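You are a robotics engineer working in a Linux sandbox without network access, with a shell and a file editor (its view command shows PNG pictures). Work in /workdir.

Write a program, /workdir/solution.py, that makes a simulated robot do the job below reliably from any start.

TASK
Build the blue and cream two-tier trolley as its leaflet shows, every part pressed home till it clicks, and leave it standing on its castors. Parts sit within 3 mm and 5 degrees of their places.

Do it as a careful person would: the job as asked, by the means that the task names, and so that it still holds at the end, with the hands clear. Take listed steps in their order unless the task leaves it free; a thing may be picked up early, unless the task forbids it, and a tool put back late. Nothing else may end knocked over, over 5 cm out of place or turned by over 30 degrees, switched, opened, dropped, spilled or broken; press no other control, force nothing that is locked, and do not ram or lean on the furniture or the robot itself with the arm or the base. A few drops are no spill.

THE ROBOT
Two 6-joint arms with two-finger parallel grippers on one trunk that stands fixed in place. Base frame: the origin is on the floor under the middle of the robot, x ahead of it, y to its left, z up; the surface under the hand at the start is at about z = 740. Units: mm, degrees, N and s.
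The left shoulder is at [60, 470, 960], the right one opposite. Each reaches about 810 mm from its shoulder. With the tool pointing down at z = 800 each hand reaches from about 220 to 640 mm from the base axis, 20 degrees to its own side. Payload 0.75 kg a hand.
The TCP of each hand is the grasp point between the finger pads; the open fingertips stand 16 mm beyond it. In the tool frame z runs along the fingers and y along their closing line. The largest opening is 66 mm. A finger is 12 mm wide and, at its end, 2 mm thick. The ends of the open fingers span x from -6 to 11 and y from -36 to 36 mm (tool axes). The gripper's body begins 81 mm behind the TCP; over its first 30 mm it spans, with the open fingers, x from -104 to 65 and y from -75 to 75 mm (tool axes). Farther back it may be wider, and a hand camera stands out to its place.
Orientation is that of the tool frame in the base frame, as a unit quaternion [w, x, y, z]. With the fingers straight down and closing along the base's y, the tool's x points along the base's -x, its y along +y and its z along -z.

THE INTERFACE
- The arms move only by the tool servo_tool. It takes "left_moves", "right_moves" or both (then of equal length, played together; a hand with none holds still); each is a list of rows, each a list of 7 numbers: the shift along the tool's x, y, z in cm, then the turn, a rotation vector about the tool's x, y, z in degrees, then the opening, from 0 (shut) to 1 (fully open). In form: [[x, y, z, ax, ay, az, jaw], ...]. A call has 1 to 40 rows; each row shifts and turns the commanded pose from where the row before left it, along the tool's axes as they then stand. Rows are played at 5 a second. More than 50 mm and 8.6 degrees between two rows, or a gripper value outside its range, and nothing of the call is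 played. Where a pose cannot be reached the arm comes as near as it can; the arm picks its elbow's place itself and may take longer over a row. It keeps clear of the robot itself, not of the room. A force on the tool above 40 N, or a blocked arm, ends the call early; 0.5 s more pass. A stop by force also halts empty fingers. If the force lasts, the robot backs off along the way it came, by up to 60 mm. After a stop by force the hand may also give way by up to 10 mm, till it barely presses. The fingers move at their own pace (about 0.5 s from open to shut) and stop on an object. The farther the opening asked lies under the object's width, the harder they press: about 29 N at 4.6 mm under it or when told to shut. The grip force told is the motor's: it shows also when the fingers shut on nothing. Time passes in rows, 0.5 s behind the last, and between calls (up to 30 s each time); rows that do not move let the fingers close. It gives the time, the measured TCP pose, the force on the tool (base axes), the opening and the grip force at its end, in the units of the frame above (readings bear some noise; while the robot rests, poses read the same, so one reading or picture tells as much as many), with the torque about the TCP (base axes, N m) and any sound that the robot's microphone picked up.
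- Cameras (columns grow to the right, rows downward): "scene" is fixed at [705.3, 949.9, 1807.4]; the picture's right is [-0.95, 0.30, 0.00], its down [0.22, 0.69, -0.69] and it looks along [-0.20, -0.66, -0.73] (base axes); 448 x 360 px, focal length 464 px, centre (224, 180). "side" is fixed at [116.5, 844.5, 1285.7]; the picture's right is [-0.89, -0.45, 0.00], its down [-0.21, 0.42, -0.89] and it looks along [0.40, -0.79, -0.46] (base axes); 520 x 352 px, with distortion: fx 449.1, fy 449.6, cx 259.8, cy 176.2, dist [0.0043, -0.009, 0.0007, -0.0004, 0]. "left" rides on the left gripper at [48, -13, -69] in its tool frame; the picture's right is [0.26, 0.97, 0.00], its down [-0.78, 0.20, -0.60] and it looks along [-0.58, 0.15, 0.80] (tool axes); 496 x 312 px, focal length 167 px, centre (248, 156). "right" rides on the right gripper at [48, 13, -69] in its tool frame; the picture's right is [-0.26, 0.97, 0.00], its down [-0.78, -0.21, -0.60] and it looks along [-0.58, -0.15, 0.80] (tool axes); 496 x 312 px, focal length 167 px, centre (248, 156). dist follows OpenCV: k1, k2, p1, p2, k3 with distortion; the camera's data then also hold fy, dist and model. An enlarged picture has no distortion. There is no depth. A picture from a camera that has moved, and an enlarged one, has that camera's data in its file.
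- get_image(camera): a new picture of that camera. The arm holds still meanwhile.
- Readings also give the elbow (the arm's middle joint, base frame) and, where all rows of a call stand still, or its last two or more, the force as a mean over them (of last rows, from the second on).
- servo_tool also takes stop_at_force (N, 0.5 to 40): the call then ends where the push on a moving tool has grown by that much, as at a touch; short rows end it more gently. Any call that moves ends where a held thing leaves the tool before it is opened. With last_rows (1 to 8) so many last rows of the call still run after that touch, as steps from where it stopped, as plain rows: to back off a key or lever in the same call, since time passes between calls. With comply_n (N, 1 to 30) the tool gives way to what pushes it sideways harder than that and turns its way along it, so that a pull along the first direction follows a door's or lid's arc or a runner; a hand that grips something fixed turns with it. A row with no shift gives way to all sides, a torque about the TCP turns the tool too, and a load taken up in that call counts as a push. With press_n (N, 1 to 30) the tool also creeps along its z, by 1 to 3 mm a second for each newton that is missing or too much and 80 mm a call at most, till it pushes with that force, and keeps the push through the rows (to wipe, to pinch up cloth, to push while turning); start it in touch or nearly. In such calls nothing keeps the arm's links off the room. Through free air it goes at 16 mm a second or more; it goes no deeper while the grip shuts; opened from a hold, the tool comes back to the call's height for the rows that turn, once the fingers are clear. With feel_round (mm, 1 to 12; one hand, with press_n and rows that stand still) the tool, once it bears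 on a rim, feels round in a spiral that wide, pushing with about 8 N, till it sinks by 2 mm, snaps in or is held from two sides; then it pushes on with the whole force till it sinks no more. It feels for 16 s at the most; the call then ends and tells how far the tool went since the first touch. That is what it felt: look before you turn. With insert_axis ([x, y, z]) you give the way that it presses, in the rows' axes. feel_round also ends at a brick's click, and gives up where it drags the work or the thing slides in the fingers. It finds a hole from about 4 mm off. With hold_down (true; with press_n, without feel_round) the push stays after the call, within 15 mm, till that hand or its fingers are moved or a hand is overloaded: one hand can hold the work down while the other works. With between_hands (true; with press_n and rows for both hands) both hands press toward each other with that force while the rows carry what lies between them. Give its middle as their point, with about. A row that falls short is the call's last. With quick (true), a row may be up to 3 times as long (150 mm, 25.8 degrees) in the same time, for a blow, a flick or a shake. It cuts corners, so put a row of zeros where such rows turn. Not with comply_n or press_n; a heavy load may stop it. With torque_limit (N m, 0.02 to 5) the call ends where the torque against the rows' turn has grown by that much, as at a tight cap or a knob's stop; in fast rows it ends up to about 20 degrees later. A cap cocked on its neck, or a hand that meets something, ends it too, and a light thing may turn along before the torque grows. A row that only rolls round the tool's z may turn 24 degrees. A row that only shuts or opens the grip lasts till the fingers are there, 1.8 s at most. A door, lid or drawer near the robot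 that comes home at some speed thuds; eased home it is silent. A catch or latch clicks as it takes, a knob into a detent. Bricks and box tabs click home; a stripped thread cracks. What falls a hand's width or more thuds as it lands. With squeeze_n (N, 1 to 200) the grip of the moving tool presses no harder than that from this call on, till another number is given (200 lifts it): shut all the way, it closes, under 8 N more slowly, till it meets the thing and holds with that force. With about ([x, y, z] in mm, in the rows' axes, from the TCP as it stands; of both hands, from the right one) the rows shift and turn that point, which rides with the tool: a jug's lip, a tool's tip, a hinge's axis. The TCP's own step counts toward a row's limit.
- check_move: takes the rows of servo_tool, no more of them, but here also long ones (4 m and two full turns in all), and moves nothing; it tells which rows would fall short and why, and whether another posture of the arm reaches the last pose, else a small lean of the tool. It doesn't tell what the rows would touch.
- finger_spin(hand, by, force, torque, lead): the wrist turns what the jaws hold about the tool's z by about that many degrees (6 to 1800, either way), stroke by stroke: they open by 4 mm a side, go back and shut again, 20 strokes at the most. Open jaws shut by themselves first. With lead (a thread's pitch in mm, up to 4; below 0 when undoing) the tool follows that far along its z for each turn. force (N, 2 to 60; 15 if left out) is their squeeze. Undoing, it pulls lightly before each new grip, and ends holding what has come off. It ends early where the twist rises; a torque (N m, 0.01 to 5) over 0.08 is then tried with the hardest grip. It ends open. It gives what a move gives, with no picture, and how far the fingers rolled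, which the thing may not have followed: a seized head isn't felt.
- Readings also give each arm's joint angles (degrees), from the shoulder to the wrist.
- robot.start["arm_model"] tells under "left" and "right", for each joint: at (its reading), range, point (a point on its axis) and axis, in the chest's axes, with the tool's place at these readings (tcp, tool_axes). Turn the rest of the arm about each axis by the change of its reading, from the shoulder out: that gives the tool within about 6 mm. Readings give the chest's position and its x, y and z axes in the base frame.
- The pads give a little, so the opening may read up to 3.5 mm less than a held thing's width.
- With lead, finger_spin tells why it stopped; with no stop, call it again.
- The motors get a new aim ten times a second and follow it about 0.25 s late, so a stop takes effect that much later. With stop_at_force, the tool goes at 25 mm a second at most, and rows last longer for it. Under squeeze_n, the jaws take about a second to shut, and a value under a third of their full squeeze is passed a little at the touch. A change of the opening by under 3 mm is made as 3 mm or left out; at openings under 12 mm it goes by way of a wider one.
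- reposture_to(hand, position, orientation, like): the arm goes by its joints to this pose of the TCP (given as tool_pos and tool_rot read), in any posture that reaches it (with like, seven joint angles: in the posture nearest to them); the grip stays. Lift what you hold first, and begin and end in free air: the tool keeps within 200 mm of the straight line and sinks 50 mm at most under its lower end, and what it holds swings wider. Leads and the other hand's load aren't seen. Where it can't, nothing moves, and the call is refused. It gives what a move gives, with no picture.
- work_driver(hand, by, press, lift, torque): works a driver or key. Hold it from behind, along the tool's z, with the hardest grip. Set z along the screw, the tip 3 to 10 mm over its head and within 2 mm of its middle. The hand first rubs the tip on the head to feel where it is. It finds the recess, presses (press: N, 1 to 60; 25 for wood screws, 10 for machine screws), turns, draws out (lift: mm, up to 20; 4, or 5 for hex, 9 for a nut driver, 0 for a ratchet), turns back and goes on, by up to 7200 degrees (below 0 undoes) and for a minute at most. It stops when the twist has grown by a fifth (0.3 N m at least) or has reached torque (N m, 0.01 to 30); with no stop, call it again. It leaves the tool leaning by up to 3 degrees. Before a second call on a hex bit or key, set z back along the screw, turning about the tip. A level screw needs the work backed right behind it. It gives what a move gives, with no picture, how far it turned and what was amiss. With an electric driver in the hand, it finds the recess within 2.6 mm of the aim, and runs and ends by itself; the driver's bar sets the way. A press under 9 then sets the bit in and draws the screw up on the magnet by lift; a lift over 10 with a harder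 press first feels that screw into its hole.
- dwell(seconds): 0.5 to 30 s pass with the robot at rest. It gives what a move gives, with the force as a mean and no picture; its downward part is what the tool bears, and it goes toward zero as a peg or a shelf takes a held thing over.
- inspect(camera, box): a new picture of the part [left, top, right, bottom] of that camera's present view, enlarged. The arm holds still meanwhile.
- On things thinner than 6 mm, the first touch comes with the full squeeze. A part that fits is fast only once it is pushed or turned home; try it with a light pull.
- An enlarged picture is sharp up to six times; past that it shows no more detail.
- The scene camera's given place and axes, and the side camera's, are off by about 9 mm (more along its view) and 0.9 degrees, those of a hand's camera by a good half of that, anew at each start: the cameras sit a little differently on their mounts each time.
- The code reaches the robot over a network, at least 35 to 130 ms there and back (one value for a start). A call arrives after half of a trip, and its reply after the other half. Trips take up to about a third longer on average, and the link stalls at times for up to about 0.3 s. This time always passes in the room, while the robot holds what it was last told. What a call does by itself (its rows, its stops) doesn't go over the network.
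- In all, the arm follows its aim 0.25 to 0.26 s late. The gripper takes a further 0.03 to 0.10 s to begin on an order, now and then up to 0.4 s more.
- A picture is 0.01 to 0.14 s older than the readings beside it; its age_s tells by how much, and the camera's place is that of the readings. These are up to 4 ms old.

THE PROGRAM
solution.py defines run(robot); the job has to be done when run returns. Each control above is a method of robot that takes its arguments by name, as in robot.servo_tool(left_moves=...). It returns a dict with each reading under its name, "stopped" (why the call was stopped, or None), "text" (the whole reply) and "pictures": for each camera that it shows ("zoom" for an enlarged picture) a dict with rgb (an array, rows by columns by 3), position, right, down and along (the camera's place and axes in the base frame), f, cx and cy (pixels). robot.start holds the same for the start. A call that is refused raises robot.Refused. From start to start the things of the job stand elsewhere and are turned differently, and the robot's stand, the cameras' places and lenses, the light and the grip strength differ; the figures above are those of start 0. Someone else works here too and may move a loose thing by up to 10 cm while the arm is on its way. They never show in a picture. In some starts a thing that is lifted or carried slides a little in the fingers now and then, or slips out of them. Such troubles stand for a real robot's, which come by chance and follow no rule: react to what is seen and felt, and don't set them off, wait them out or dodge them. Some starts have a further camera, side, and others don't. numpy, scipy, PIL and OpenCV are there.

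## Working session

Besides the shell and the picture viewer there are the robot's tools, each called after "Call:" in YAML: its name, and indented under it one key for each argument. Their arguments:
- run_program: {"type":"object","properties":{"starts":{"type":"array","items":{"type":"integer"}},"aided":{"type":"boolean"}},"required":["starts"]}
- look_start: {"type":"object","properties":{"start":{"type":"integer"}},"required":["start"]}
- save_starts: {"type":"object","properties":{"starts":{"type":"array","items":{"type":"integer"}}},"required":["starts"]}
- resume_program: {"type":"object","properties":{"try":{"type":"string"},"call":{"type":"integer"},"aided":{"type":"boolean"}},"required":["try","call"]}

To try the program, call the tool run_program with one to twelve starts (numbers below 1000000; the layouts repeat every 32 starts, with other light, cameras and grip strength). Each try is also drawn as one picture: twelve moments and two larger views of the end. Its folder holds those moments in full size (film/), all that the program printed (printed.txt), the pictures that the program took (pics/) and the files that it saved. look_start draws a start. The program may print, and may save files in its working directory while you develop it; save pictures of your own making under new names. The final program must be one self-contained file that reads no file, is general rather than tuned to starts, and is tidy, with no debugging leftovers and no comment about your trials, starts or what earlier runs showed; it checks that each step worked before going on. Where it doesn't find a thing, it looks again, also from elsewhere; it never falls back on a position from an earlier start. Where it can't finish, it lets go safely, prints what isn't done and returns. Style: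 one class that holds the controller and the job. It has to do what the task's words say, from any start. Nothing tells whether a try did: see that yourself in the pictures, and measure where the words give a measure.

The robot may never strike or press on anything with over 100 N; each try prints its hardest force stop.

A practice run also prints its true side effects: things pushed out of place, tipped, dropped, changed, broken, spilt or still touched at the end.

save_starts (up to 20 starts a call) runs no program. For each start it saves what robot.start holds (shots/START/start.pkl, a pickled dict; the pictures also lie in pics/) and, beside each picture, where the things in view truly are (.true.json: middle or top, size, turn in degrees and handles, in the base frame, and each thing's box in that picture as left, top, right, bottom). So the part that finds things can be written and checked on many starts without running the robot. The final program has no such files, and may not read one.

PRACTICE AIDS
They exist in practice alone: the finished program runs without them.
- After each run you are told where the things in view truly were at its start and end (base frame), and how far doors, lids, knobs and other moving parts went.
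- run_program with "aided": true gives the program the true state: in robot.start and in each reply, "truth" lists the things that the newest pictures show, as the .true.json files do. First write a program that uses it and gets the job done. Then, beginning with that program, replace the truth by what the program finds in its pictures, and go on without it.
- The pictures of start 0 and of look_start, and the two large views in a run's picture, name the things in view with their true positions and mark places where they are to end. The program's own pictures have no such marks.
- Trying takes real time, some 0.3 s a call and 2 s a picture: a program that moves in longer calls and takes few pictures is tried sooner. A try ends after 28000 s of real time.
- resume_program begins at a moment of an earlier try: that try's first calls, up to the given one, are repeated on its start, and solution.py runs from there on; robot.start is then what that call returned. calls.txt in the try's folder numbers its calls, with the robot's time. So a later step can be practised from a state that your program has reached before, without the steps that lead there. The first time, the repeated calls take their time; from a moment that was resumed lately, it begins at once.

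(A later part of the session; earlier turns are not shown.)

```bash
cd /workdir; cat src/60_survey.py
```

```text
    # ------------------------------------------------------------ calibration

    def sight_blue_tray(self):
        """The rough pose of the blue tray, which lies upside down."""
        plane = frame(about(2, 90) @ about(0, 180), [0, 0, TABLE + TRAY[2]])
        for y, hand in product((0, 150, -150), HANDS):
            view = self.look(hand, [450, y, TABLE], 380, direction=[-0.5, 0.3 * SIDE[hand], 1])
            found = None
            if view:
                _, _, stats, middles = cv2.connectedComponentsWithStats((blueness(view.rgb) > 0).astype(np.uint8))
                for blob in 1 + np.argsort(-stats[1:, 4])[:2]:
                    found = found or find_pattern(view, plane @ shift([*onto(view, plane, middles[[blob]])[0], 0]))
            self.park(hand)
            if found and len(found.points) > 50:
                return level(found.T, TABLE + TRAY[2])
        raise RuntimeError("the blue tray is not to be seen")

    def pattern_views(self, hand, tray):
        """Sightings of the tray's pattern from many postures."""
        arm, s, sightings = self.arms[hand], SIDE[hand], []
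        for yaw, tilt, roll, distance in CALIBRATION_VIEWS:
            R = pointing(s * yaw, tilt, s * roll)
            eye = tray[:3, 3] + [-30, 50 * s, 0] - distance * R @ unit([-0.15, 0, 1])
            T = frame(R, eye - R @ arm.eye[:3, 3])
            T[2, 3] = max(T[2, 3], TABLE + 130)
            q = self.inverse(hand, shift(unit(arm.shoulder - T[:3, 3]) * np.arange(0, 200, 10)[:, None]) @ T)
            q = q[(q[:, 2] > 38) & (np.abs(q[:, 4]) > 12) & (self.room(hand, q) > 25)]
            if len(q) and self.travel(hand, q[0]):
                found = find_pattern(self.picture(hand), tray)
                if found and len(found.points) > 35 and found.lead > 1.5:
                    sightings.append(found)
        self.park(hand)
        return sightings

    def calibrate(self):
        """Fits joint offsets, shoulder places and camera mounts to views of the blue tray."""
        for _ in range(3):
            tray = self.sight_blue_tray()
            self.solids["blue"] = tray_box(tray)
            self.solids["leaflet"] = box(shift([tray[0, 3] + 200, 0, TABLE]), [200, 2000, 700])
            sightings = {hand: self.pattern_views(hand, tray) for hand in HANDS}
            if min(map(len, sightings.values())) < 7:
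                continue

            def model(x, hand):
                x = x[3:21] if hand == "left" else x[21:]
                return x[:6], shift(self.arms[hand].shoulder) @ twist(x[6:12]), camera_mount(hand) @ twist(x[12:])

            def moved(x):
                return tray @ shift([*x[:2], 0]) @ turn(2, x[2])

            def misses(x):
                result = []
                for hand in HANDS:
                    offsets, base, eye = model(x, hand)
                    by_arm = base @ chain(np.array([f.view.q for f in sightings[hand]]) + offsets)[2]
                    by_sight = moved(x) @ np.array([inv(f.T) @ f.view.T for f in sightings[hand]]) @ inv(eye)
                    miss = inv(by_sight) @ by_arm
                    result.append(np.c_[miss[:, :3, 3], 4 * rotvec(miss[:, :3, :3])])
                return np.concatenate(result)

            prior = np.repeat([0.08, 0.08, 1.0, 0.04, 0.6, 0.08], 3)
            x = fit(lambda x: misses(x).ravel(), np.zeros(39), np.r_[0, 0, 0, prior, prior],
                    (200, 50, 10, 4, 2, 1.5, 1.5))
            if (np.abs(misses(x)).max(1) < 1.5).mean() > 0.8:
                for hand, arm in self.arms.items():
                    arm.offsets, arm.base, arm.eye = model(x, hand)
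                    self.balance(hand, sightings[hand])
                self.note("cal", [len(s) for s in sightings.values()], np.sqrt((misses(x) ** 2).mean(0)), np.abs(misses(x)).max(), moved(x)[:3, 3])
                self.set_tray("blue", moved(x))
                return [found.view for hand in HANDS for found in sightings[hand]]
        raise RuntimeError("the arms could not be calibrated")

    def balance(self, hand, sightings):
        """Takes a camera's colour cast from the blue tray, and brings the sightings' views up to date."""
        arm, colours = self.arms[hand], []
        for found in sightings:
            beside = place(found.T, flat(found.points + PITCH / 2)[np.abs(found.points).max(1) < 60])
            u, v = np.clip(project(found.view, beside).astype(int), 0, IMAGE_SIZE - 1).T
            colours.append(found.view.rgb[v, u])
        colour = np.median(np.vstack(colours), 0)
        arm.gain = (TRAY_BLUE * colour[1] / colour).astype(np.float32)
        for view in (found.view for found in sightings):
            view.rgb, view.T = view.rgb * arm.gain, self.forward(hand, view.q) @ arm.eye
            view.fingers = [(self.forward(hand, view.q), OPENING)]

    def set_tray(self, name, T):
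        """Notes where a tray is, and with it all that is fitted to it."""
        poses = {name: T}
        if self.stacked:
            poses = {"blue": T @ shift(-Z * STOREY * (name == "cream")), "cream": T @ shift(Z * STOREY * (name == "blue"))}
        self.trays.update(poses)
        for name, T in poses.items():
            self.solids[name] = tray_box(T)
            for kind, (tray, height, size) in FITTED.items():
                for corner in self.fitted[kind] if tray == name else ():
                    self.solids[f"{name} {kind} {corner}"] = box(T @ shift(SOCKETS[corner] + Z * height), size)

    def trolley(self):
        """The names of the solids that make up the trolley so far."""
        return [name for name in self.solids if name.split()[0] in ("blue", "cream")[:1 + self.stacked]]

    def note(self, *what):
        pass

    # ------------------------------------------------------------ the table from above

    def layers(self, views, plane, extent, hide=()):
        """The views laid on a plane at 2 mm a pixel; nan where one doesn't show the plane well."""
        u, v = np.meshgrid(*(np.arange(-e, e, 2.0) for e in extent))
        points, result = place(plane, np.stack([u, v, 0 * u], -1)), []
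        for view in views:
            marked = Record(**{**vars(view), "rgb": np.dstack([view.rgb, self.covered(view, hide)]).astype(np.float32)})
            image, seen = rectify(marked, plane, extent, 0.5)
            sight = view.T[:3, 3] - points
            seen &= (image[..., 3] == 0) & (sight @ plane[:3, 2] > 0.55 * norm(sight))
            result.append(np.where(seen[..., None], image[..., :3], np.float32(np.nan)))
        return np.array(result), points

    def chart(self, views, height, hide=()):
        """The table from above, sharp at a height: the median of the views, and each pixel's place."""
        layers, points = self.layers(views, shift([500, 0, TABLE + height]), (300, 760), hide)
        count = np.isfinite(layers[..., 0]).sum(0)
        median = np.take_along_axis(np.sort(layers, 0), (np.maximum(count, 1) - 1)[None, ..., None] // 2, 0)[0]
        return Record(rgb=np.nan_to_num(median), points=points, count=count)

    def scan(self, again=0):
        """Pictures of the whole table from above; each time again from other places."""
        views = []
        for hand in HANDS:
            self.open(hand)
            for x, y in ((340, 100), (340, 380), (560, 450), (600, 200)):
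                target = np.array([x, y * SIDE[hand], TABLE]) + min(again, 1) * self.random.normal(size=3) * [40, 60, 0]
                views.append(self.look(hand, target, 300, ignore=self.solids))
            self.park(hand)
        return [view for view in views if view]

    def open(self, hand):
        if self.width(hand) < OPENING - 6:
            self.grip(hand, OPENING)

    def find_leaflet(self, views):
        """Puts the leaflet, which stands behind the blue tray, among the solids."""
        chart, tray = self.chart(views, 0, ["blue"]), self.trays["blue"][:3, 3]
        red, green, _ = hues(chart.rgb, 0.5)
        paper = ((np.abs(red) < 0.1) & (np.abs(green) < 0.16) & (chart.count > 0)).astype(np.uint8)
        paper = cv2.morphologyEx(paper, cv2.MORPH_OPEN, np.ones((9, 4))) > 0
        paper &= (chart.points[..., 0] > tray[0]) & (np.abs(chart.points[..., 1] - tray[1]) < 160)
        rows = np.flatnonzero(paper.any(1))
        if len(rows) < 40:
            return
        x, y, _ = chart.points[rows, paper.argmax(1)[rows]].T
        a, b = fit(lambda p: x - np.median(x) - p[0] - p[1] * (y - tray[1]) / 100, [0, 0], [0, 0], (30, 10, 5, 3, 3))
        foot = frame(about(2, -np.degrees(np.arctan(b / 100))), [np.median(x) + a - 2, tray[1], TABLE])
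        along = np.arange(-350, 350, 2.0)
        u, v = ((place(foot, np.c_[0 * along + 10, along, 0 * along]) - chart.points[0, 0])[:, :2] / 2).astype(int).T
        wood = np.convolve(red[np.clip(v, 0, len(red) - 1), np.clip(u, 0, red.shape[1] - 1)] > 0.13, np.ones(7), "same") > 6
        low, high = along[wood & (along < -100)].max(initial=-350), along[wood & (along > 100)].min(initial=350)
        foot = foot @ shift(Y * (low + high) / 2)

        def blur(lean):
            face = foot @ turn(1, lean - 90) @ shift(X * 90)
            light = self.layers(views, face, (70, 140))[0].sum(-1)
            light = light[np.isfinite(light).mean((1, 2)) > 0.1]
            light /= np.nanmedian(light, (1, 2), keepdims=True)
            return np.nanmean(np.abs(light[:, None] - light))

        lean = min(range(4, 36, 2), key=blur) - 2
        self.solids["leaflet"] = box(foot @ turn(1, lean) @ shift([100, 0, 150]), [200, high - low, 380])
        self.note("leaflet", foot[:3, 3], heading(foot[:3, 0]), high - low, lean)

    def find_blocks(self, views):
        """Puts the wooden blocks among the solids; each shows a row of four holes."""
        for name, (pitch, size) in BLOCKS.items():
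            chart = self.chart(views, size[2])
            red, _, light = hues(chart.rgb, 1.2)
            dark = 1 - light / cv2.morphologyEx(light, cv2.MORPH_CLOSE, np.ones((11, 11)))
            dark *= cv2.erode((red > 0.12).astype(np.uint8), np.ones((9, 9)))
            dark = np.minimum(dark, 0.3)

            def holes(yaw):
                spots = sum(bar(4, 4, yaw, 60, (k * pitch / 2, 0)) for k in (-1.5, -0.5, 0.5, 1.5))
                ground = bar(size[0] / 2 - 4, size[1] / 2 - 4, yaw, 60)
                return spots / spots.sum() - 2 * ground / ground.sum()

            score, yaw = best_turns(dark, holes, range(0, 180, 3))
            at = np.unravel_index(score.argmax(), score.shape)
            self.note(name, score[at], chart.points[at], yaw[at])
            if score[at] > 0.06:
                self.solids[name] = box(frame(about(2, yaw[at]), chart.points[at] - Z * size[2] / 2), size)

    def find_tubes(self, views, height):
        """Poses of the tubes that lie at a height; z points away from the robot."""
        chart = self.chart(views, height, ["blue", "cream", "leaflet"])
        cream = (creamness(chart.rgb) + 1) / 2 * (chart.count > 0)

        def tube(yaw):
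            core = bar(TUBE_LENGTH / 2, 5, yaw, 54)
            rim = bar(TUBE_LENGTH / 2 + 12, 15, yaw, 54) - bar(TUBE_LENGTH / 2 + 2, 8, yaw, 54)
            return core / core.sum() - 1.5 * rim / rim.sum()

        score, yaw = best_turns(cream.astype(np.float32), tube, range(-90, 90, 2))
        tubes = []
        while score.max() > 0.45:
            at = np.unravel_index(score.argmax(), score.shape)
            T = frame(about(2, yaw[at]) @ about(1, 90), chart.points[at]) @ shift(-MIDDLE["tube"])
            self.note("tube", score[at], chart.points[at], yaw[at])
            score[box_distance(part_box("tube", T @ shift(-Z * 60)), chart.points) < 8] = 0
            score[box_distance(part_box("tube", T @ shift(Z * 60)), chart.points) < 8] = 0
            tubes.append(T)
        return tubes

    def find_cream_tray(self, views):
        """Looks for the cream tray on the table. True if it was found."""
        chart = self.chart(views, 10, ["blue", "leaflet"])
        cream = cv2.blur(creamness(chart.rgb) * (chart.count > 0), (70, 70))
        for _ in range(3):
            point = chart.points[np.unravel_index(cream.argmax(), cream.shape)]
            if self.locate_tray("cream", shift([*point[:2], TABLE]), self.nearer(point)):
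                return True
            cream[norm(chart.points - point) < 150] = -1
        return False

    def find_blue_things(self, views):
        """Lists the small blue things on the table, with a guess at their kind."""
        chart = self.chart(views, 10, self.trolley() + ["cream", "leaflet"])
        known = [part.point for part in self.parts.values() if part.kind != "tube"]
        blue = cv2.morphologyEx((blueness(chart.rgb) > 0).astype(np.uint8), cv2.MORPH_OPEN, np.ones((3, 3)))
        count, labels = cv2.connectedComponents(blue)
        for blob in (labels == label for label in range(1, count)):
            area, light = 4 * blob.sum(), np.median(chart.rgb[blob][:, 1])
            point = chart.points[blob].mean(0)
            if 100 < area < 5000 and all(norm(point - other) > 15 for other in known):
                self.register("castor" if area > 6.5 * light and len(self.fitted["castor"]) < 4 else "cap", point)
                self.note("thing", point, area, light)

    def find_table(self, views):
        """Finds the table's front and left edges, and keeps places well within them."""
        chart = self.chart(views, 0)
        wood = cv2.morphologyEx((hues(chart.rgb, 1)[0] > 0.13).astype(np.uint8), cv2.MORPH_OPEN, np.ones((7, 7)))
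        x, y = chart.points[0, :, 0], chart.points[:, 0, 1]
        front = np.median(x[wood[np.abs(y) < 300].argmax(1)])
        left = np.median(y[::-1][wood[::-1, (x > front + 10) & (x < front + 200)].argmax(0)])
        self.spots = flat(grid(np.arange(front + 35, 620, 10), np.arange(-400, left - 40, 10)).T, TABLE)
        self.note("table", front, left)

    def register(self, kind, point, T=None):
        """Puts a loose part on the list and among the solids."""
        name = next(name for name in (f"part {i}" for i in range(999)) if name not in self.parts)
        self.parts[name] = Record(kind=kind, point=point, T=T, views=[])
        size = [44, 44, 104] if kind == "castor" else [24, 24, 40]
        self.solids[name] = box(shift([*point[:2], TABLE]), size) if T is None else part_box(kind, T)
        return name

    def forget(self, name):
        del self.parts[name], self.solids[name]

    def survey(self):
        views = self.calibrate() + self.scan()
        self.find_leaflet(views)
        self.find_blocks(views)
        self.find_blue_things(views)
        self.find_cream_tray(views)
        self.park("right")
        self.list_tubes(views)
        self.find_table(views)

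    def list_tubes(self, views):
        tubes = self.find_tubes(views, TUBE_REST_HEIGHT)[:4]
        for T in tubes:
            self.register("tube", place(T, MIDDLE["tube"]), T)
        middle = np.mean([place(T, MIDDLE["tube"]) for T in tubes], 0)
        rest = frame(about(2, np.median([heading(T[:3, 2]) for T in tubes])), [*middle[:2], TABLE])
        self.solids["rest"] = box(rest, [150, 190, 8])
        for x in (55, -55):
            self.solids[f"rail {x}"] = box(rest @ shift(X * x), [21, 184, 48])

    def nearer(self, point):
        """The hand whose shoulder is nearer to a point."""
        return min(HANDS, key=lambda hand: norm(point - self.arms[hand].shoulder))

    def locate_tray(self, name, guess, hand, views=2):
        """Measures a tray that lies level at about the guess. True if its pattern was seen."""
        floor = shift(Z * FLOOR * (guess[2, 2] > 0))
        poses, seen = [], []
        for _ in range(views + 2):
            view = self.look(hand, guess[:3, 3], 230, ignore=[name], avoid=seen)
            if view is None:
                break
            seen.append(view)
            found = find_pattern(view, guess @ floor)
            if found and len(found.points) > 35 and found.lead > 1:
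                self.note("tray", name, len(found.points), found.T[:3, 3], found.T[:3, 2], heading(found.T[:3, 0]))
                guess = level(found.T, guess[2, 3])
                poses.append(guess)
            if len(poses) == views:
                break
        if poses:
            self.set_tray(name, between(poses[0], poses[-1], 2)[0])
        return bool(poses)

    # ------------------------------------------------------------ parts from close by

    def read(self, view, kind):
        """Adds to a view what shows a part of that kind on the table."""
        view.evidence = creamness(view.rgb, 0.145) if kind == "tube" else partness(view.rgb)
        view.covered = self.covered(view, self.trolley())
        view.edges = edge_points(view.evidence, view.covered)
        return view

    def examine(self, name, hand):
        """Looks closely at a castor or cap. Its new name on the list, or None if nothing is there."""
        point = self.parts[name].point
        for _ in range(3):
            views = []
            for _ in range(3):
                view = self.look(hand, point, 160, size=120, avoid=views, ignore=[name])
                views += [self.read(view, "castor")] if view else []
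            self.forget(name)
            if not views:
                return None
            score, T, kind = max(((*match_part(views, kind, point, TABLE), kind) for kind in RESTS), key=lambda m: m[0])
            if score < 100:
                return None
            T = fit_outline(views, T, kind, [0.03] * 3 + [0.1] * 3)
            point, good = place(T, MIDDLE[kind]), agreement(views, T, kind) > 0.55
            self.note("examine", kind, score, agreement(views, T, kind), point, T[:3, 2], T[:3, 1])
            name = self.register(kind, point, T if good else None)
            if good:
                return name
        self.forget(name)
        return None

    def find(self, kind, hand):
        """The name of a castor or cap, as near to that hand as there is one, freshly measured."""
        def distance(name):
            return norm(self.parts[name].point - self.arms[hand].shoulder)

        for again in range(4):
            while names := [name for name, part in self.parts.items()
                            if part.kind == kind or again and part.T is None]:
                name = min(names, key=distance)
                looker = hand if distance(name) < 680 else self.nearer(self.parts[name].point)
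                self.park(OTHER[looker])
                name = self.examine(name, looker)
                if name and self.parts[name].kind == kind:
                    return name
            self.find_blue_things(self.scan(again))
        raise RuntimeError(f"no further {kind} is to be found")
```

```bash
cd /workdir; sed -n 1,310p src/70_handle.py
```

```text
    # ------------------------------------------------------------ taking and leaving

    def holds(self, hand):
        hold = self.arms[hand].hold
        return hold is not None and HOLDS[hold][1] < self.width(hand) < HOLDS[hold][2]

    def expect(self, condition, trouble):
        if not condition:
            raise RuntimeError(trouble)

    def carry(self, hand, posture):
        self.expect(self.travel(hand, posture) and self.holds(hand), f"the {hand} hand lost its load or met something")

    def close_in(self, ways, hold):
        """Takes the hands down the planned ways and shuts them."""
        for way in ways:
            self.expect(self.settle(way.hand, way.poses[-1], PAD, 0.6), "the fingers met something")
        self.grip([way.hand for way in ways], 0)
        for way in ways:
            self.arms[way.hand].hold = hold
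        self.note("took", hold, [self.width(way.hand) for way in ways])
        self.expect(all(self.holds(way.hand) for way in ways), f"the fingers missed the {hold}")

    def let_go(self, hands, back=45):
        """Opens the fingers of a hand, or of both, a little and draws them back."""
        hands = [hands] if hands in HANDS else hands
        self.grip(hands, HOLDS[self.arms[hands[0]].hold][0])
        for hand in hands:
            self.arms[hand].hold, self.arms[hand].load = None, np.zeros((0, 4))
        self.glide({hand: self.pose(hand) @ shift(-Z * back) for hand in hands})

    def plan_grasp(self, hand, name, hold, then=None, margin=0):
        """The best way to take a part; then may list ways, in poses of the part, of which one is to follow."""
        poses, cost, inside = grasps(hold, self.parts[name].T)
        inside = np.broadcast_to(inside, poses.shape)
        if then is not None:
            cost = cost + self.effort(hand, then @ inv(inside)[:, None, None]).min(1) + np.maximum(60 + 100 * inside[:, 2, 2], 0) / 2
        way = self.plan(hand, approach(poses), cost, margin, opening=HOLDS[hold][0], ignore=[name, "arm"])
        if way:
            way.hold, way.inside = hold, inside[way.index]
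        return way

    def note_grip(self, way):
        """Notes how the part lies in the fingers, which have centred it between them."""
        arm, miss = self.arms[way.hand], inv(self.pose(way.hand)) @ way.poses[-1]
        arm.inside = frame(about(1, rotvec(miss[:3, :3])[1]), miss[:3, 3] * [1, 0, 1]) @ way.inside

    def load_spheres(self, hand):
        arm = self.arms[hand]
        spheres = {"wheel": [[0, 0, 0, 39]], "stem": [[5, 0, 28, 28]], "hood": [[5, 0, 28, 28]], "cap": [[0, 0, 12, 14]],
                   "lump": [[0, 0, 12, 14]],
                   "tube": [[0, 0, z, 11] for z in range(6, 180, 14)],
                   "wall": grid(np.linspace(-136, 136, 9), np.linspace(-75, 75, 5), [17], [27]).T}[arm.hold]
        arm.load = np.c_[place(arm.inside, np.array(spheres)[:, :3]), np.array(spheres)[:, 3]]

    def take(self, name, way):
        """Picks up a part by a planned way, if a last look shows it where it was."""
        hand, arm, part = way.hand, self.arms[way.hand], self.parts[name]
        self.park(OTHER[hand])
        self.grip(hand, HOLDS[way.hold][0])
        self.expect(self.travel(hand, way.q[0]), "the arm met something")
        view = self.read(self.picture(hand, part.point, 90), part.kind)
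        self.note("last look", agreement([view], part.T, part.kind), way.cost, way.q[-1])
        self.expect(agreement([view], part.T, part.kind) > 0.3, f"the {part.kind} has moved")
        self.close_in([way], way.hold)
        self.note_grip(way)
        self.forget(name)
        self.expect(self.glide({hand: shift(Z * 55) @ self.pose(hand)}) and self.holds(hand), "the part slipped out")
        self.load_spheres(hand)

    def hand_over(self, giver, hold, grips, extra, turns):
        """Passes a part to the other hand.

        The grips are tool poses in the part's axes, each with an extra cost; turns are ways to hold the part out.
        """
        taker, arm = OTHER[giver], self.arms[giver]
        x, y, index = grid((330, 380, 430), (-80, 0, 80), range(len(turns)))
        meetings = frame(turns[index.astype(int)], np.c_[x, y, 0 * x + TABLE + 170])
        cost = (self.effort(taker, approach(meetings[:, None] @ grips, (90, 0))) + extra).min(1) + np.abs(y) / 20
        self.park(taker)
        way = self.plan(giver, meetings[:, None] @ inv(arm.inside), cost, margin=15, ignore=["arm"])
        self.expect(way, "the hands can't meet")
        self.note("meet", meetings[way.index][:3, 3], meetings[way.index][:3, 2], way.cost, way.q[-1])
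        self.carry(giver, way.q[0])
        self.grip(taker, HOLDS[hold][0])
        way = self.plan(taker, approach(self.pose(giver) @ arm.inside @ grips, (90, 0)), extra, ignore=["arm"])
        self.expect(way and self.travel(taker, way.q[0]), "the hands can't meet")
        self.note("taker", way.cost, way.q[-1])
        way.inside = inv(grips[way.index])
        self.settle(taker, self.pose(giver) @ arm.inside @ grips[way.index] @ shift(-Z * 30), PAD, 1.5)
        way.poses[-1] = self.pose(giver) @ arm.inside @ grips[way.index]
        self.close_in([way], hold)
        way.poses[-1] = self.pose(giver) @ arm.inside @ grips[way.index]
        self.note("handed", (inv(self.pose(taker)) @ way.poses[-1])[:3, 3], rotvec((inv(self.pose(taker)) @ way.poses[-1])[:3, :3]))
        self.note_grip(way)
        self.let_go(giver, 80)
        self.load_spheres(taker)
        self.expect(self.holds(taker), "the part slipped out")

    def clearance(self, points, ignore=()):
        """How far points on the table are from the nearest solid."""
        return np.min([box_distance(solid, points + Z * up) for name, solid in self.solids.items()
                       for up in (3, 20, 50) if name not in ignore], 0)

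    def lay_down(self, hand, taker, away=False):
        """Lays a held castor or cap on a free place where the taker can get it well; if asked, away from the site."""
        arm, shoulder = self.arms[hand], self.arms[taker].shoulder
        kind, hold = ("cap", "cap") if arm.hold in ("cap", "lump") else ("castor", "stem")
        spots = self.spots[norm(self.spots - arm.shoulder) < 720]
        if away:
            spots = spots[~self.crowding(spots, 75)]
        worth = (np.minimum(self.clearance(spots), 70) - np.maximum(norm(spots - shoulder) - 540, 0) / 3
                 - np.maximum(norm(spots - arm.shoulder) - 560, 0) / 5 - norm(spots - self.pose(hand)[:3, 3]) / 30)
        spot, yaw = grid(np.argsort(-worth)[:120:3], range(0, 360, 20))
        base = frame(about(2, yaw), spots[spot.astype(int)])
        ends = place(base, [[-25, 0, 0], [22, 0, 0]])
        cost = 3 * np.maximum(30 - self.clearance(ends.reshape(-1, 3)).reshape(-1, 2).min(1), 0) - worth[spot.astype(int)]
        again = base[:, None] @ fingers(25 if kind == "cap" else -31, np.array([0, 180]), [-15 * (kind != "cap"), 0, 6])
        q = self.inverse(taker, again.reshape(-1, 4, 4), self.home(taker))
        free = self.room(taker, q, HOLDS[hold][0], np.zeros((0, 4)), ["arm", "table"]) > 6
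        cost += np.minimum(np.where(free, strain(q), np.inf).reshape(-1, 2).min(1), 100)
        if arm.hold == "wheel":
            pitch = np.arange(-45, 46, 15)
            path = np.array([[-30, 0, 70], [-30, 0, 41], [-10, 0, 30], [7, 0, 20], [15, 0, 17.3]])
            moves, extra = shift(path) @ turn(1, pitch)[:, None], pitch ** 2 / 80
        else:
            R = np.array({"stem": [about(1, 59), about(1, 75)], "cap": [about(1, 90), about(1, 80)], "lump": [about(1, 90)] * 2,
                          "hood": [about(2, 90) @ about(0, 45), about(2, -90) @ about(0, -45)]}[arm.hold])
            T = frame(R) @ shift(-MIDDLE[kind])
            lowest = place(T, np.vstack(SHAPES[kind]))[..., 2].min(1)
            moves, extra = shift((np.array([50, 15, 1.5]) - lowest[:, None])[..., None] * Z) @ T[:, None], np.array([0, 5])
        ways = (base[:, None, None] @ moves @ inv(arm.inside)).reshape(-1, *moves.shape[1:])
        way = self.plan(hand, ways, (cost[:, None] + extra).ravel(), opening=HOLDS[arm.hold][0], load=np.zeros((0, 4)))
        self.expect(way, "there is no free place on the table")
        point = base[way.index // len(extra), :3, 3]
        self.note("lay", point, yaw[way.index // len(extra)], way.cost, way.q[-1])
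        self.carry(hand, way.q[0])
        self.settle(hand, way.poses[1], tolerance=1.5)
        self.follow({hand: np.concatenate([between(a, b, 3) for a, b in zip(way.poses[1:], way.poses[2:])])})
        self.let_go(hand)
        self.register(kind, point + Z * 10)

    def shift_part(self, name, taker, away=False):
        """Moves a part, with whichever hand can, to where the taker can get it well. False if neither can.

        If asked, the taker's own hand lays it away from the trolley's site.
        """
        part = self.parts[name]
        holds = ["cap", "lump"] if part.kind == "cap" else ["wheel"] * int(abs(part.T[2, 1]) < 0.6) + ["stem"] * int(slope(part.T) < 40)
        for margin in (0, -3, -7):
            ways = [way for hand in HANDS for hold in holds if (way := self.plan_grasp(hand, name, hold, margin=margin))]
            self.note("shift", part.point, [(way.hand, way.hold, int(way.cost)) for way in ways])
            if ways:
                way = min(ways, key=lambda way: way.cost + 30 * (way.hold == "stem") + 60 * (way.hand != taker))
                self.take(name, way)
                self.lay_down(way.hand, taker, away and way.hand == taker)
                return True
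        return False

    def push(self, hand, T, point, steps=PUSHES):
        """Presses ever harder down on a point of the tool, which is to end at T. True if something clicked."""
        arm, snaps, q = self.arms[hand], self.snaps, self.joints(hand)
        self.swing(hand, q)
        load = torques(q + arm.offsets, point, -Z)
        sense, goal = np.clip(load / 0.08, -1, 1), place(T, point)
        aim = goal
        for force, *lean in steps:
            posture = self.inverse(hand, frame(rot([*lean, 0]) @ T[:3, :3], aim) @ shift(-point))
            if np.isnan(posture).any() or arm.command is None:
                break
            self.play({hand: [command_for(posture, sense, force * load)]})
            miss = place(self.pose(hand), point) - goal
            aim = aim - 0.6 * miss * [1, 1, 0]
            self.note("push", force, lean, miss, self.reading[hand + "_ft_force"])
            if self.snaps > snaps or miss[2] < -7 or norm(miss[:2]) > 10:
                break
        self.swing(hand, self.joints(hand))
        return self.snaps > snaps

    def recheck(self, name, hand, move=False):
        """Measures a tray again from where the hand is; from elsewhere, if that shows too little."""
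        tray = self.trays[name]
        floor = shift(Z * FLOOR * (tray[2, 2] > 0))
        found = not move and find_pattern(self.picture(hand), tray @ floor)
        moved = found and norm(place(found.T @ inv(floor), SOCKETS) - place(tray, SOCKETS)).max()
        self.note("recheck", name, found and (len(found.points), found.lead), moved)
        if found and len(found.points) > 25 and (moved < 8 or found.lead > 2.5):
            self.set_tray(name, level(found.T, tray[2, 3]))
        else:
            looker = hand if move else OTHER[hand]
            self.expect(self.locate_tray(name, tray, looker, 1), f"the {name} tray is not to be seen")
            self.park(looker)

    # ------------------------------------------------------------ the castors

    def socket(self, tray, corner, top):
        """The mouth of a socket, on the rim's side or on the underside."""
        return place(self.trays[tray], SOCKETS[corner] + Z * TRAY[2] * top)

    def hook_ways(self, hand, mouth, kind, yaws):
        """Poses of a part on its way into a socket, from above it to home, for each yaw and way to lean.

        It leans along the arm, which is stiff that way and gives way sideways.
        """
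        along, up, lean, _ = np.r_[[HOOKS[kind][0] + [0, 30, 0, 0]], HOOKS[kind], [[0, -SEAT[kind], 0, 0]]].T
        toward = unit((self.arms[hand].shoulder - mouth) * [1, 1, 0])
        return np.concatenate([frame(rot(np.outer(lean, np.cross(Z, ahead))), mouth + np.outer(along, ahead) + np.outer(up, Z))
                               @ turn(2, yaws)[:, None] for ahead in (toward, -toward)[:1 + (kind != "castor")]])

    def watch(self, hand, kind):
        """Has the other hand measure how a part has come to lie in the fingers."""
        arm, tool, views = self.arms[hand], self.pose(hand), []
        T = tool @ arm.inside
        side = tool[:3, 1] * np.sign(tool[:3, 1] @ (self.arms[OTHER[hand]].shoulder - T[:3, 3]))
        direction = unit((side + (0.4 if kind == "tube" else 1.5) * tool[:3, 2]) * [1, 1, 0]) + 0.6 * Z
        for _ in range(2):
            view = self.look(OTHER[hand], place(T, Z * 8), 180, 70, direction=direction, avoid=views, ignore=self.trays)
            if view:
                view.covered = self.covered(view)
                views.append(view)
        self.park(OTHER[hand])
        if not views:
            return
        spin = turn(2, heading(arm.inside[1]) - 90)
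        T, score = track(views, T @ spin, kind)
        self.note("watch", len(views), score, (inv(tool @ arm.inside @ spin) @ T)[:3, 3], rotvec((inv(tool @ arm.inside @ spin) @ T)[:3, :3]))
        for view in views: view.tube, view.was = T, tool @ arm.inside @ spin
        self.expect(score > 0.37, f"the {kind} isn't where it was in the fingers")
        arm.inside = inv(tool) @ T @ inv(spin)

    def plan_insertion(self, hand, kind, ways, inside):
        return self.plan(hand, ways[:, [0, 1, 8, 11, -1]] @ inv(inside), margin=0 if kind == "tube" else -2,
                         opening=HOLDS["hood" if kind == "castor" else kind][0], load=np.zeros((0, 4)))

    def insert(self, hand, kind, tray, corner, yaws):
        """Hooks the leaning part's low edge into a socket that faces up, rights the part and presses it home."""
        arm, top, hook = self.arms[hand], kind != "castor", HOOKS[kind]
        mouth = self.socket(tray, corner, top)
        ways = self.hook_ways(hand, mouth, kind, yaws)
        way = self.plan_insertion(hand, kind, ways, arm.inside)
        self.expect(way, f"a {kind}'s socket can't be reached")
        self.note("insert", corner, way.index, way.cost, way.q[-1])
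        self.carry(hand, way.q[0])
        for attempt in range(4):
            if attempt:
                self.recheck(tray, OTHER[hand] if top else hand, top)
            now = self.socket(tray, corner, top)
            path = shift(now - mouth) @ ways[way.index]
            if top:
                self.settle(hand, shift(Z * 10) @ path[1] @ inv(arm.inside), tolerance=3)
                self.watch(hand, kind)
            poses, tip, snaps = path @ inv(arm.inside), arm.inside[:3, 3], self.snaps
            self.expect(self.settle(hand, poses[1], tip, 0.7) and self.holds(hand), f"the {kind} met something")
            self.follow({hand: poses[2:-1]}, np.outer(hook[1:, 3], -Z), tip)
            gone = place(self.pose(hand), tip) - now
            self.note("hooked", gone, self.width(hand))
            if self.snaps > snaps or gone[2] < -4.5 and self.push(hand, shift(gone * [1, 1, 0]) @ poses[-1], tip):
                self.fitted[kind].add(corner)
                self.let_go(hand)
                return self.set_tray(tray, shift(gone * [1, 1, 0]) @ self.trays[tray])
            self.swing(hand, self.joints(hand))
            self.glide({hand: shift(Z * (now[2] + 25 - place(self.pose(hand), tip)[2])) @ self.pose(hand)}, 5)
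            self.glide({hand: poses[0]})
        raise RuntimeError(f"a {kind} didn't click")

    def fetch_castor(self, hand):
        """Picks up a castor by its stem, with the wheel hanging down."""
        for _ in range(4):
            name = self.find("castor", hand)
            T = self.parts[name].T
            way = 20 < slope(T) < 42 and T[2, 0] < -0.7 and self.plan_grasp(hand, name, "stem")
            if way and way.cost < 70:
                return self.take(name, way)
            self.expect(self.shift_part(name, hand), "a castor can't be reached")
        raise RuntimeError("no castor could be taken by its stem")

    def fit_castor(self, corner):
        """One hand holds a castor out by its stem; the other takes it across the hood and presses it in."""
        mouth = self.socket("blue", corner, False)
        hand, outward = self.nearer(mouth), heading(mouth - place(self.trays["blue"], SOCKETS[corner] * X))
        self.fetch_castor(OTHER[hand])
        yaw, tilt = grid(SIDE[hand] * np.arange(30, 151, 15), (45, 59))
        trails = np.array([outward]) if abs(outward) > 90 else np.arange(0, 360, 15)
        ends = self.hook_ways(hand, mouth, "castor", trails)[:, [0, -1]]
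        extra = self.effort(hand, ends @ HOOD_GRIPS[:, None, None]).min(1) + 60 * (1 + HOOD_GRIPS[:, 2, 2])
        self.hand_over(OTHER[hand], "hood", HOOD_GRIPS, extra, about(2, yaw) @ about(1, tilt))
        self.park(hand)
        self.recheck("blue", OTHER[hand], True)
        self.insert(hand, "castor", "blue", corner, trails)

    # ------------------------------------------------------------ turning the tray over

    def choose_site(self):
        """Where the trolley is to stand: within reach of both hands and clear of the other things."""
        x, y = grid(range(400, 561, 5), range(-160, 101, 5))
        sites = frame(about(2, 90), np.c_[x, y, 0 * x + TABLE + CASTOR_HEIGHT])
        outline = place(sites, flat(grid(np.linspace(-149, 149, 21), np.linspace(-88, 88, 11)).T, -CASTOR_HEIGHT + 5))
        gaps = {name: box_distance(solid, outline).min(1) for name, solid in self.solids.items()
                if name not in self.trolley() and not (name in self.parts and self.parts[name].kind != "tube")}
        elbow_room = np.min([gap for name, gap in gaps.items() if name not in BLOCKS], 0)
        reach = np.max([norm(place(sites, SOCKETS[corner]) - self.arms[hand].shoulder) for hand, corner in zip(HANDS, (1, 3))], 0)
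        cost = (x / 4 + np.maximum(reach - 600, 0) ** 2 / 60 + 10 * np.maximum(27 - np.min(list(gaps.values()), 0), 0)
                + np.maximum(80 - elbow_room, 0) ** 2 / 60)
        self.note("site", sites[cost.argmin(), :3, 3], cost.min())
        return sites[cost.argmin()]

    def crowding(self, points, margin=65):
        """Whether points on the table lie near, under or behind the blue tray or its site."""
        return np.any([(np.abs(points[..., 1] - y) < TRAY[0] / 2 + margin) & (points[..., 0] > x - TRAY[1] / 2 - margin)
                       for x, y in (self.site[:2, 3], self.trays["blue"][:2, 3])], 0)
```

```bash
cd /workdir; sed -n 311,620p src/70_handle.py
```

```text
    def clear_site(self):
        """Moves small parts out of the trolley's way, so that two caps lie within easy reach of each hand.

        Returns the places of those that could not be reached.
        """
        stuck = []
        for _ in range(14):
            names = sorted(self.parts, key=lambda name: (self.parts[name].kind != "cap", self.parts[name].point[1]))
            for name, taker in zip(names, ["right", "right", "left", "left"] + [None] * len(names)):
                part, hand = self.parts[name], self.nearer(self.parts[name].point)
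                taker = taker if taker and part.kind == "cap" else hand
                wrong = self.crowding(part.point) or taker != hand and norm(part.point - self.arms[taker].shoulder) > 640
                if wrong and part.kind != "tube" and all(norm(part.point - point) > 10 for point in stuck):
                    self.park(OTHER[hand])
                    name = self.examine(name, hand)
                    if name and not self.shift_part(name, taker, True):
                        stuck.append(self.parts[name].point)
                    break
            else:
                break
        return stuck

    def make_room(self):
        """Clears the site; if a part or a far socket is out of reach, it also draws the tray nearer."""
        self.site = self.choose_site()
        stuck, tray = self.clear_site(), self.trays["blue"]
        mouths = place(tray, SOCKETS)
        if not stuck and max(norm(mouth - self.arms[self.nearer(mouth)].shoulder) for mouth in mouths) < 700:
            return
        x, y = grid(np.arange(0, min(self.site[0, 3] - 30 - tray[0, 3], -1), -5), range(-100, 101, 5))
        goals = frame(about(2, 90) @ about(0, 180), tray[:3, 3] + np.c_[x, y, 0 * x])
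        outline = flat(grid(np.linspace(-149, 149, 31), (-88, 0, 88)).T, 26)
        gaps = [self.clearance(place(goals, outline) - np.c_[x, y, 0 * x][:, None] * back, self.trolley()) for back in (0, 0.4)]
        cost = x + np.abs(goals[:, 1, 3]) / 2 + 20 * np.maximum(10 - np.min(gaps, (0, 2)), 0)
        for point in stuck:
            cost -= np.minimum([box_distance(tray_box(goal), point) for goal in goals], 90)
        self.note("slide", goals[cost.argmin(), :3, 3], cost.min())
        self.move_by_wheels(lambda tray: np.r_[[tray], between(tray, goals[cost.argmin()], 15)])
        self.let_go(HANDS)
        self.park("right")
        self.recheck("blue", "left", True)
        self.site = self.choose_site()
        self.clear_site()

    def move_tray(self, paths):
        self.expect(self.follow(paths) and all(map(self.holds, paths)), "the tray slipped or met something")

    def move_by_wheels(self, course):
        """Takes the upturned tray by its near castors through the poses that course lists for it."""
        for hand in HANDS:
            self.park(hand)
        self.recheck("blue", self.nearer(self.trays["blue"][:3, 3]), True)
        poses, ways, paths = course(self.trays["blue"]), [], {}
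        for hand in HANDS:
            axles = place(poses, [SOCKETS[0, 0] * SIDE[hand], -SOCKETS[0, 1] - AXLE[0], SEAT["castor"] - AXLE[2]])
            axles[16:, 2] -= 1.5
            pitch, flip = grid(range(-55, 1, 5), (0, 180))
            path = (frame(about(2, heading(poses[:, :3, 0]) - 90), axles) @ turn(1, pitch)[:, None]
                    @ fingers(0, flip, -10 * Z)[:, None])
            way = self.plan(hand, np.concatenate([approach(path[:, 0], (60, 25)), path[:, [8, 15, -1, 0]]], 1),
                            pitch ** 2 / 150, opening=HOLDS["wheel"][0], ignore=self.trolley() + ["arm"])
            self.expect(way, "the tray's castors can't be reached")
            self.note("raise", pitch[way.index], way.cost, way.q[-2])
            self.grip(hand, HOLDS["wheel"][0])
            self.expect(self.travel(hand, way.q[0]), "the arm met something")
            ways.append(way)
            paths[hand] = path[way.index, 1:]
        self.close_in(ways, "wheel")
        self.move_tray(paths)
        self.set_tray("blue", poses[-1])

    def raising(self, tray):
        """The tray's poses while its near side rises, until it stands on its far rim."""
        hinge = shift([0, TRAY[1] / 2, TRAY[2]])
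        edge = place(tray, hinge[:3, 3])
        drawn = frame(about(2, 90) @ about(0, 180), [min(520, edge[0] - 35), (edge[1] + self.site[1, 3]) / 2, TABLE])
        bases = np.r_[[tray @ hinge], between(tray @ hinge, drawn, 15), [drawn] * 8]
        return bases @ turn(0, 3.0 * np.arange(len(bases))) @ inv(hinge)

    def set_tray_upright(self):
        """Pinches the standing tray's short walls, one hand after the other, and turns it onto its castors.

        Once the lower castors touch the table, the hands only sink, and the tray pivots between the fingers.
        """
        tray, pivot = self.trays["blue"], shift([0, -35, 23])
        poses = between(tray, self.site, 28)
        to_turn = norm(rotvec(poses[:, :3, :3] @ self.site[:3, :3].T))
        lowest = np.minimum(place(poses, [0, TRAY[1] / 2, TRAY[2]])[:, 2], place(poses, [0, 88, -21.3])[:, 2] - 13.8)
        poses[:, 2, 3] += TABLE - lowest + np.interp(range(28), [0, 2, 6, 10], [4, 8, 8, -1])
        paths = {}
        for hand in HANDS:
            if self.arms[hand].hold:
                self.let_go(hand, 60)
            pitch, flip, lag = grid(range(15, 41, 5), (0, 180), (30, 40, 50, 60, 68))
            held = poses @ pivot @ turn(0, np.minimum(to_turn - lag[:, None], 0)) @ inv(pivot)
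            grips = wall_grips(0 * lag + WALLS[0] * SIDE[hand], pivot[1, 3] + 11 * np.tan(np.radians(pitch)), -pitch, flip)
            ways = np.concatenate([approach(tray @ grips, (60, 0)), held @ grips[:, None]], 1)
            way = self.plan(hand, ways, np.where(lag - pitch > 39, np.inf, (pitch + lag) / 3),
                            opening=HOLDS["wall"][0], ignore=self.trolley() + ["arm"])
            self.expect(way, "the tray's walls can't be reached")
            self.note("pinch", pitch[way.index], flip[way.index], lag[way.index], way.cost, way.q[1], way.q[-1])
            way.poses = way.poses[:2]
            self.expect(self.travel(hand, way.q[0]), "the arm met something")
            self.grip(hand, HOLDS["wall"][0])
            self.picture(hand)
            self.close_in([way], "wall")
            paths[hand] = held[way.index] @ inv(tray) @ self.pose(hand)
        self.move_tray(paths)
        self.picture("left")
        self.set_tray("blue", self.site)
        self.let_go(HANDS)

    def turn_over(self):
        self.move_by_wheels(self.raising)
        self.set_tray_upright()
        self.park("right")
        self.expect(self.locate_tray("blue", self.site, "left"), "the blue tray doesn't stand on its castors")

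    # ------------------------------------------------------------ the tubes

    def fetch_tube(self):
        """Picks up the loose tube that lies nearest to the trolley. Returns the hand that has it."""
        name = min((name for name, part in self.parts.items() if part.kind == "tube"),
                   key=lambda name: norm(self.parts[name].point - self.trays["blue"][:3, 3]))
        hand = self.nearer(self.parts[name].point)
        way = self.plan_grasp(hand, name, "tube")
        self.expect(way, "a tube can't be reached")
        self.take(name, way)
        return hand

    def fit_tube(self, corner):
        """Stands a tube in a socket of the blue tray, with the hand on that side."""
        hand, giver = self.nearer(self.socket("blue", corner, True)), self.fetch_tube()
        yaws = np.arange(0, 360, 15)
        if giver != hand:
            arm = self.arms[giver]
            arm.inside = arm.inside @ END_FOR_END
            side, pitch, flip = grid(range(-60, 61, 30), (10, 20, 30), (0, 180))
            grips = turn(2, heading(inv(arm.inside)[:3, 2]) + side) @ tube_grips(55, pitch, flip, 10)
            ends = self.hook_ways(hand, self.socket("blue", corner, True), "tube", yaws)[:, [0, -1]]
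            extra = self.effort(hand, ends @ grips[:, None, None]).min(1) + 30 - pitch
            yaw, tilt, spin = grid(range(0, 360, 45), (0, 45, 90, 135, 180), range(0, 360, 45))
            self.hand_over(giver, "tube", grips, extra, about(2, yaw) @ about(1, tilt) @ about(2, spin))
            self.park(hand)
        self.recheck("blue", OTHER[hand], True)
        self.insert(hand, "tube", "blue", corner, yaws)

    # ------------------------------------------------------------ the cream tray

    def tray_way(self):
        """Poses of the cream tray on its way onto the tubes; its near side leans down and is hooked on first."""
        along, up, lean, _ = np.r_[[LIGHT_HOOK[0] + [0, 25, 0, 0]], LIGHT_HOOK[:-1], TRAY_LANDING].T
        hinge = Y * SOCKETS[0, 1]
        return (self.trays["blue"] @ shift(hinge + Z * TUBE_TOP) @ turn(0, -lean)
                @ shift(np.outer(up, Z) - np.outer(along, Y) - hinge))

    def fetch_cream_tray(self):
        """Pinches the middle of a long wall and lifts the tray. Returns the hand that has it."""
        hand = self.nearer(self.trays["cream"][:3, 3])
        self.park(OTHER[hand])
        self.expect(self.locate_tray("cream", self.trays["cream"], hand), "the cream tray has moved")
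        half, pitch, flip = grid((0, 180), range(-40, 41, 5), (0, 180))
        trays = self.trays["cream"] @ turn(2, half)
        grips = wall_grips(-11 * np.tan(np.radians(pitch)), 0 * pitch + WALLS[1], pitch, flip)
        extra = self.effort(hand, self.tray_way()[[0, -1]] @ grips[:, None]) + np.abs(pitch) / 3
        way = self.plan(hand, approach(trays @ grips, (70, 0)), extra, opening=HOLDS["wall"][0], ignore=["cream", "arm"])
        self.expect(way, "the cream tray can't be reached")
        self.note("cream grip", pitch[way.index], flip[way.index], way.cost, way.q[-1])
        self.grip(hand, HOLDS["wall"][0])
        self.expect(self.travel(hand, way.q[0]), "the arm met something")
        tray = trays[way.index]
        found = find_pattern(self.picture(hand), tray @ shift(Z * FLOOR))
        self.note("last look", found and (len(found.points), found.lead, (inv(tray) @ found.T)[:3, 3]))
        self.close_in([way], "wall")
        self.arms[hand].inside = inv(self.pose(hand)) @ tray
        del self.solids["cream"]
        self.expect(self.glide({hand: shift(Z * 90) @ self.pose(hand)}) and self.holds(hand), "the tray slipped out")
        self.load_spheres(hand)
        return hand

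    def watch_tray(self, hand):
        """Measures, with the hand's own camera, how the tray hangs in the fingers; returns its pose."""
        view, arm = self.picture(hand), self.arms[hand]
        found = find_pattern(view, self.pose(hand) @ arm.inside @ shift(Z * FLOOR))
        self.expect(found and self.holds(hand), "the tray isn't where it was in the fingers")
        inside = inv(self.pose(hand)) @ found.T @ shift(-Z * FLOOR)
        self.note("in hand", len(found.points), found.lead, (inv(arm.inside) @ inside)[:3, 3], rotvec((inv(arm.inside) @ inside)[:3, :3]))
        arm.inside = inside
        return self.pose(hand) @ inside

    def mount_cream_tray(self):
        """Hooks the cream tray onto the near tubes, lowers it onto the far ones and lets go."""
        hand = self.fetch_cream_tray()
        arm = self.arms[hand]
        self.watch_tray(hand)
        for attempt in range(6):
            self.recheck("blue", OTHER[hand], True)
            way = self.plan(hand, self.tray_way()[None, [0, 1, 8, -1]] @ inv(arm.inside), load=np.zeros((0, 4)))
            self.expect(way, "the tubes' tops can't be reached")
            self.note("mount", way.cost, way.q[-1])
            if not attempt:
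                self.carry(hand, way.q[0])
            self.watch_tray(hand)
            poses, hinge = self.tray_way() @ inv(arm.inside), place(arm.inside, Y * SOCKETS[0, 1])
            self.expect(self.settle(hand, poses[1], hinge, 0.6, 4), "the tray met something")
            self.follow({hand: poses[2:]})
            tray = self.watch_tray(hand)
            depths = TUBE_TOP - place(inv(self.trays["blue"]) @ tray, SOCKETS)[:, 2]
            self.note("depths", depths)
            if depths.min() > 4:
                self.let_go(hand)
                self.stacked = True
                return self.set_tray("cream", level(tray, TABLE + CASTOR_HEIGHT + STOREY))
            self.glide({hand: shift(Z * 25) @ self.pose(hand)}, 3)
            self.glide({hand: shift(Z * 10) @ poses[0]})
        raise RuntimeError("the cream tray didn't go onto the tubes")

    def press(self, point):
        """Presses down on a point with shut fingers. True if something clicked."""
        hand = self.nearer(point)
        self.park(OTHER[hand])
        yaw, tilt, roll = grid(range(0, 360, 20), range(0, 61, 10), (0, 90, 180, 270))
        poses = frame(pointing(yaw, tilt, roll), point) @ shift(-PAD)
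        way = self.plan(hand, shift(np.outer([60, 10], Z)) @ poses[:, None], tilt / 3 + 10 * (roll % 180 == 0), 3, opening=0)
        self.expect(way, "a place to press can't be reached")
        self.note("press", tilt[way.index], roll[way.index], way.cost, way.q[-1])
        self.grip(hand, 0)
        self.expect(self.travel(hand, way.q[0]) and self.settle(hand, way.poses[1], PAD, 1), "the fingers met something")
        self.glide({hand: poses[way.index]}, 3)
        clicked = self.push(hand, shift(-2 * Z) @ poses[way.index], PAD)
        self.glide({hand: shift(Z * 50) @ self.pose(hand)})
        return clicked

    def press_cream_tray(self):
        for corner in range(4):
            self.recheck("cream", self.nearer(self.socket("cream", corner, True)), True)
            self.note("CLICK", self.press(self.socket("cream", corner, True) + 2 * Z))

    # ------------------------------------------------------------ the caps

    def fit_cap(self, corner):
        """Takes a cap by its head and presses it into the top of a corner."""
        mouth, yaws = self.socket("cream", corner, True), np.arange(0, 360, 15)
        owner = self.nearer(mouth)
        for _ in range(4):
            name = self.find("cap", owner)
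            for hand in (owner, OTHER[owner]):
                ways = self.hook_ways(hand, mouth, "cap", yaws)
                way = self.plan_grasp(hand, name, "cap", ways[:, [0, -1]])
                if way and self.plan_insertion(hand, "cap", ways, way.inside):
                    self.take(name, way)
                    self.recheck("cream", OTHER[hand], True)
                    return self.insert(hand, "cap", "cream", corner, yaws)
            self.expect(self.shift_part(name, owner, True), "a cap can't be reached")
        raise RuntimeError("no cap could be taken by its head")

    # ------------------------------------------------------------ the job

    def recover(self):
        """Lays down what the hands hold, draws them clear and measures the trays again."""
        for hand, arm in self.arms.items():
            if self.holds(hand):
                self.glide({hand: shift(Z * 50) @ self.pose(hand)})
            if self.holds(hand):
                self.lay_down(hand, hand)
            arm.hold, arm.load = None, np.zeros((0, 4))
            self.park(hand)
        self.locate_tray("blue", self.trays["blue"], self.nearer(self.trays["blue"][:3, 3]))

    def persist(self, step, *arguments):
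        """Does a step of the job; after trouble it puts things in order and tries again."""
        for _ in range(5):
            try:
                return step(*arguments)
            except RuntimeError as trouble:
                print(f"Trouble: {trouble}.")
                self.note("TROUBLE", trouble)
                self.recover()
        raise RuntimeError("it went wrong too often")

    def build(self):
        self.survey()
        for corner in (1, 3):
            self.persist(self.fit_castor, corner)
        self.persist(self.make_room)
        for corner in (0, 2):
            self.persist(self.fit_castor, corner)
        self.persist(self.make_room)
        self.mark("castors")
        self.persist(self.turn_over)
        self.mark("upright")
        for corner in (3, 2, 1, 0):
            self.persist(self.fit_tube, corner)
        self.mark("tubes")
        self.persist(self.mount_cream_tray)
        self.persist(self.press_cream_tray)
        self.mark("stacked")
        for corner in (3, 1, 2, 0):
            self.persist(self.fit_cap, corner)
        for hand in HANDS:
            self.park(hand)
```

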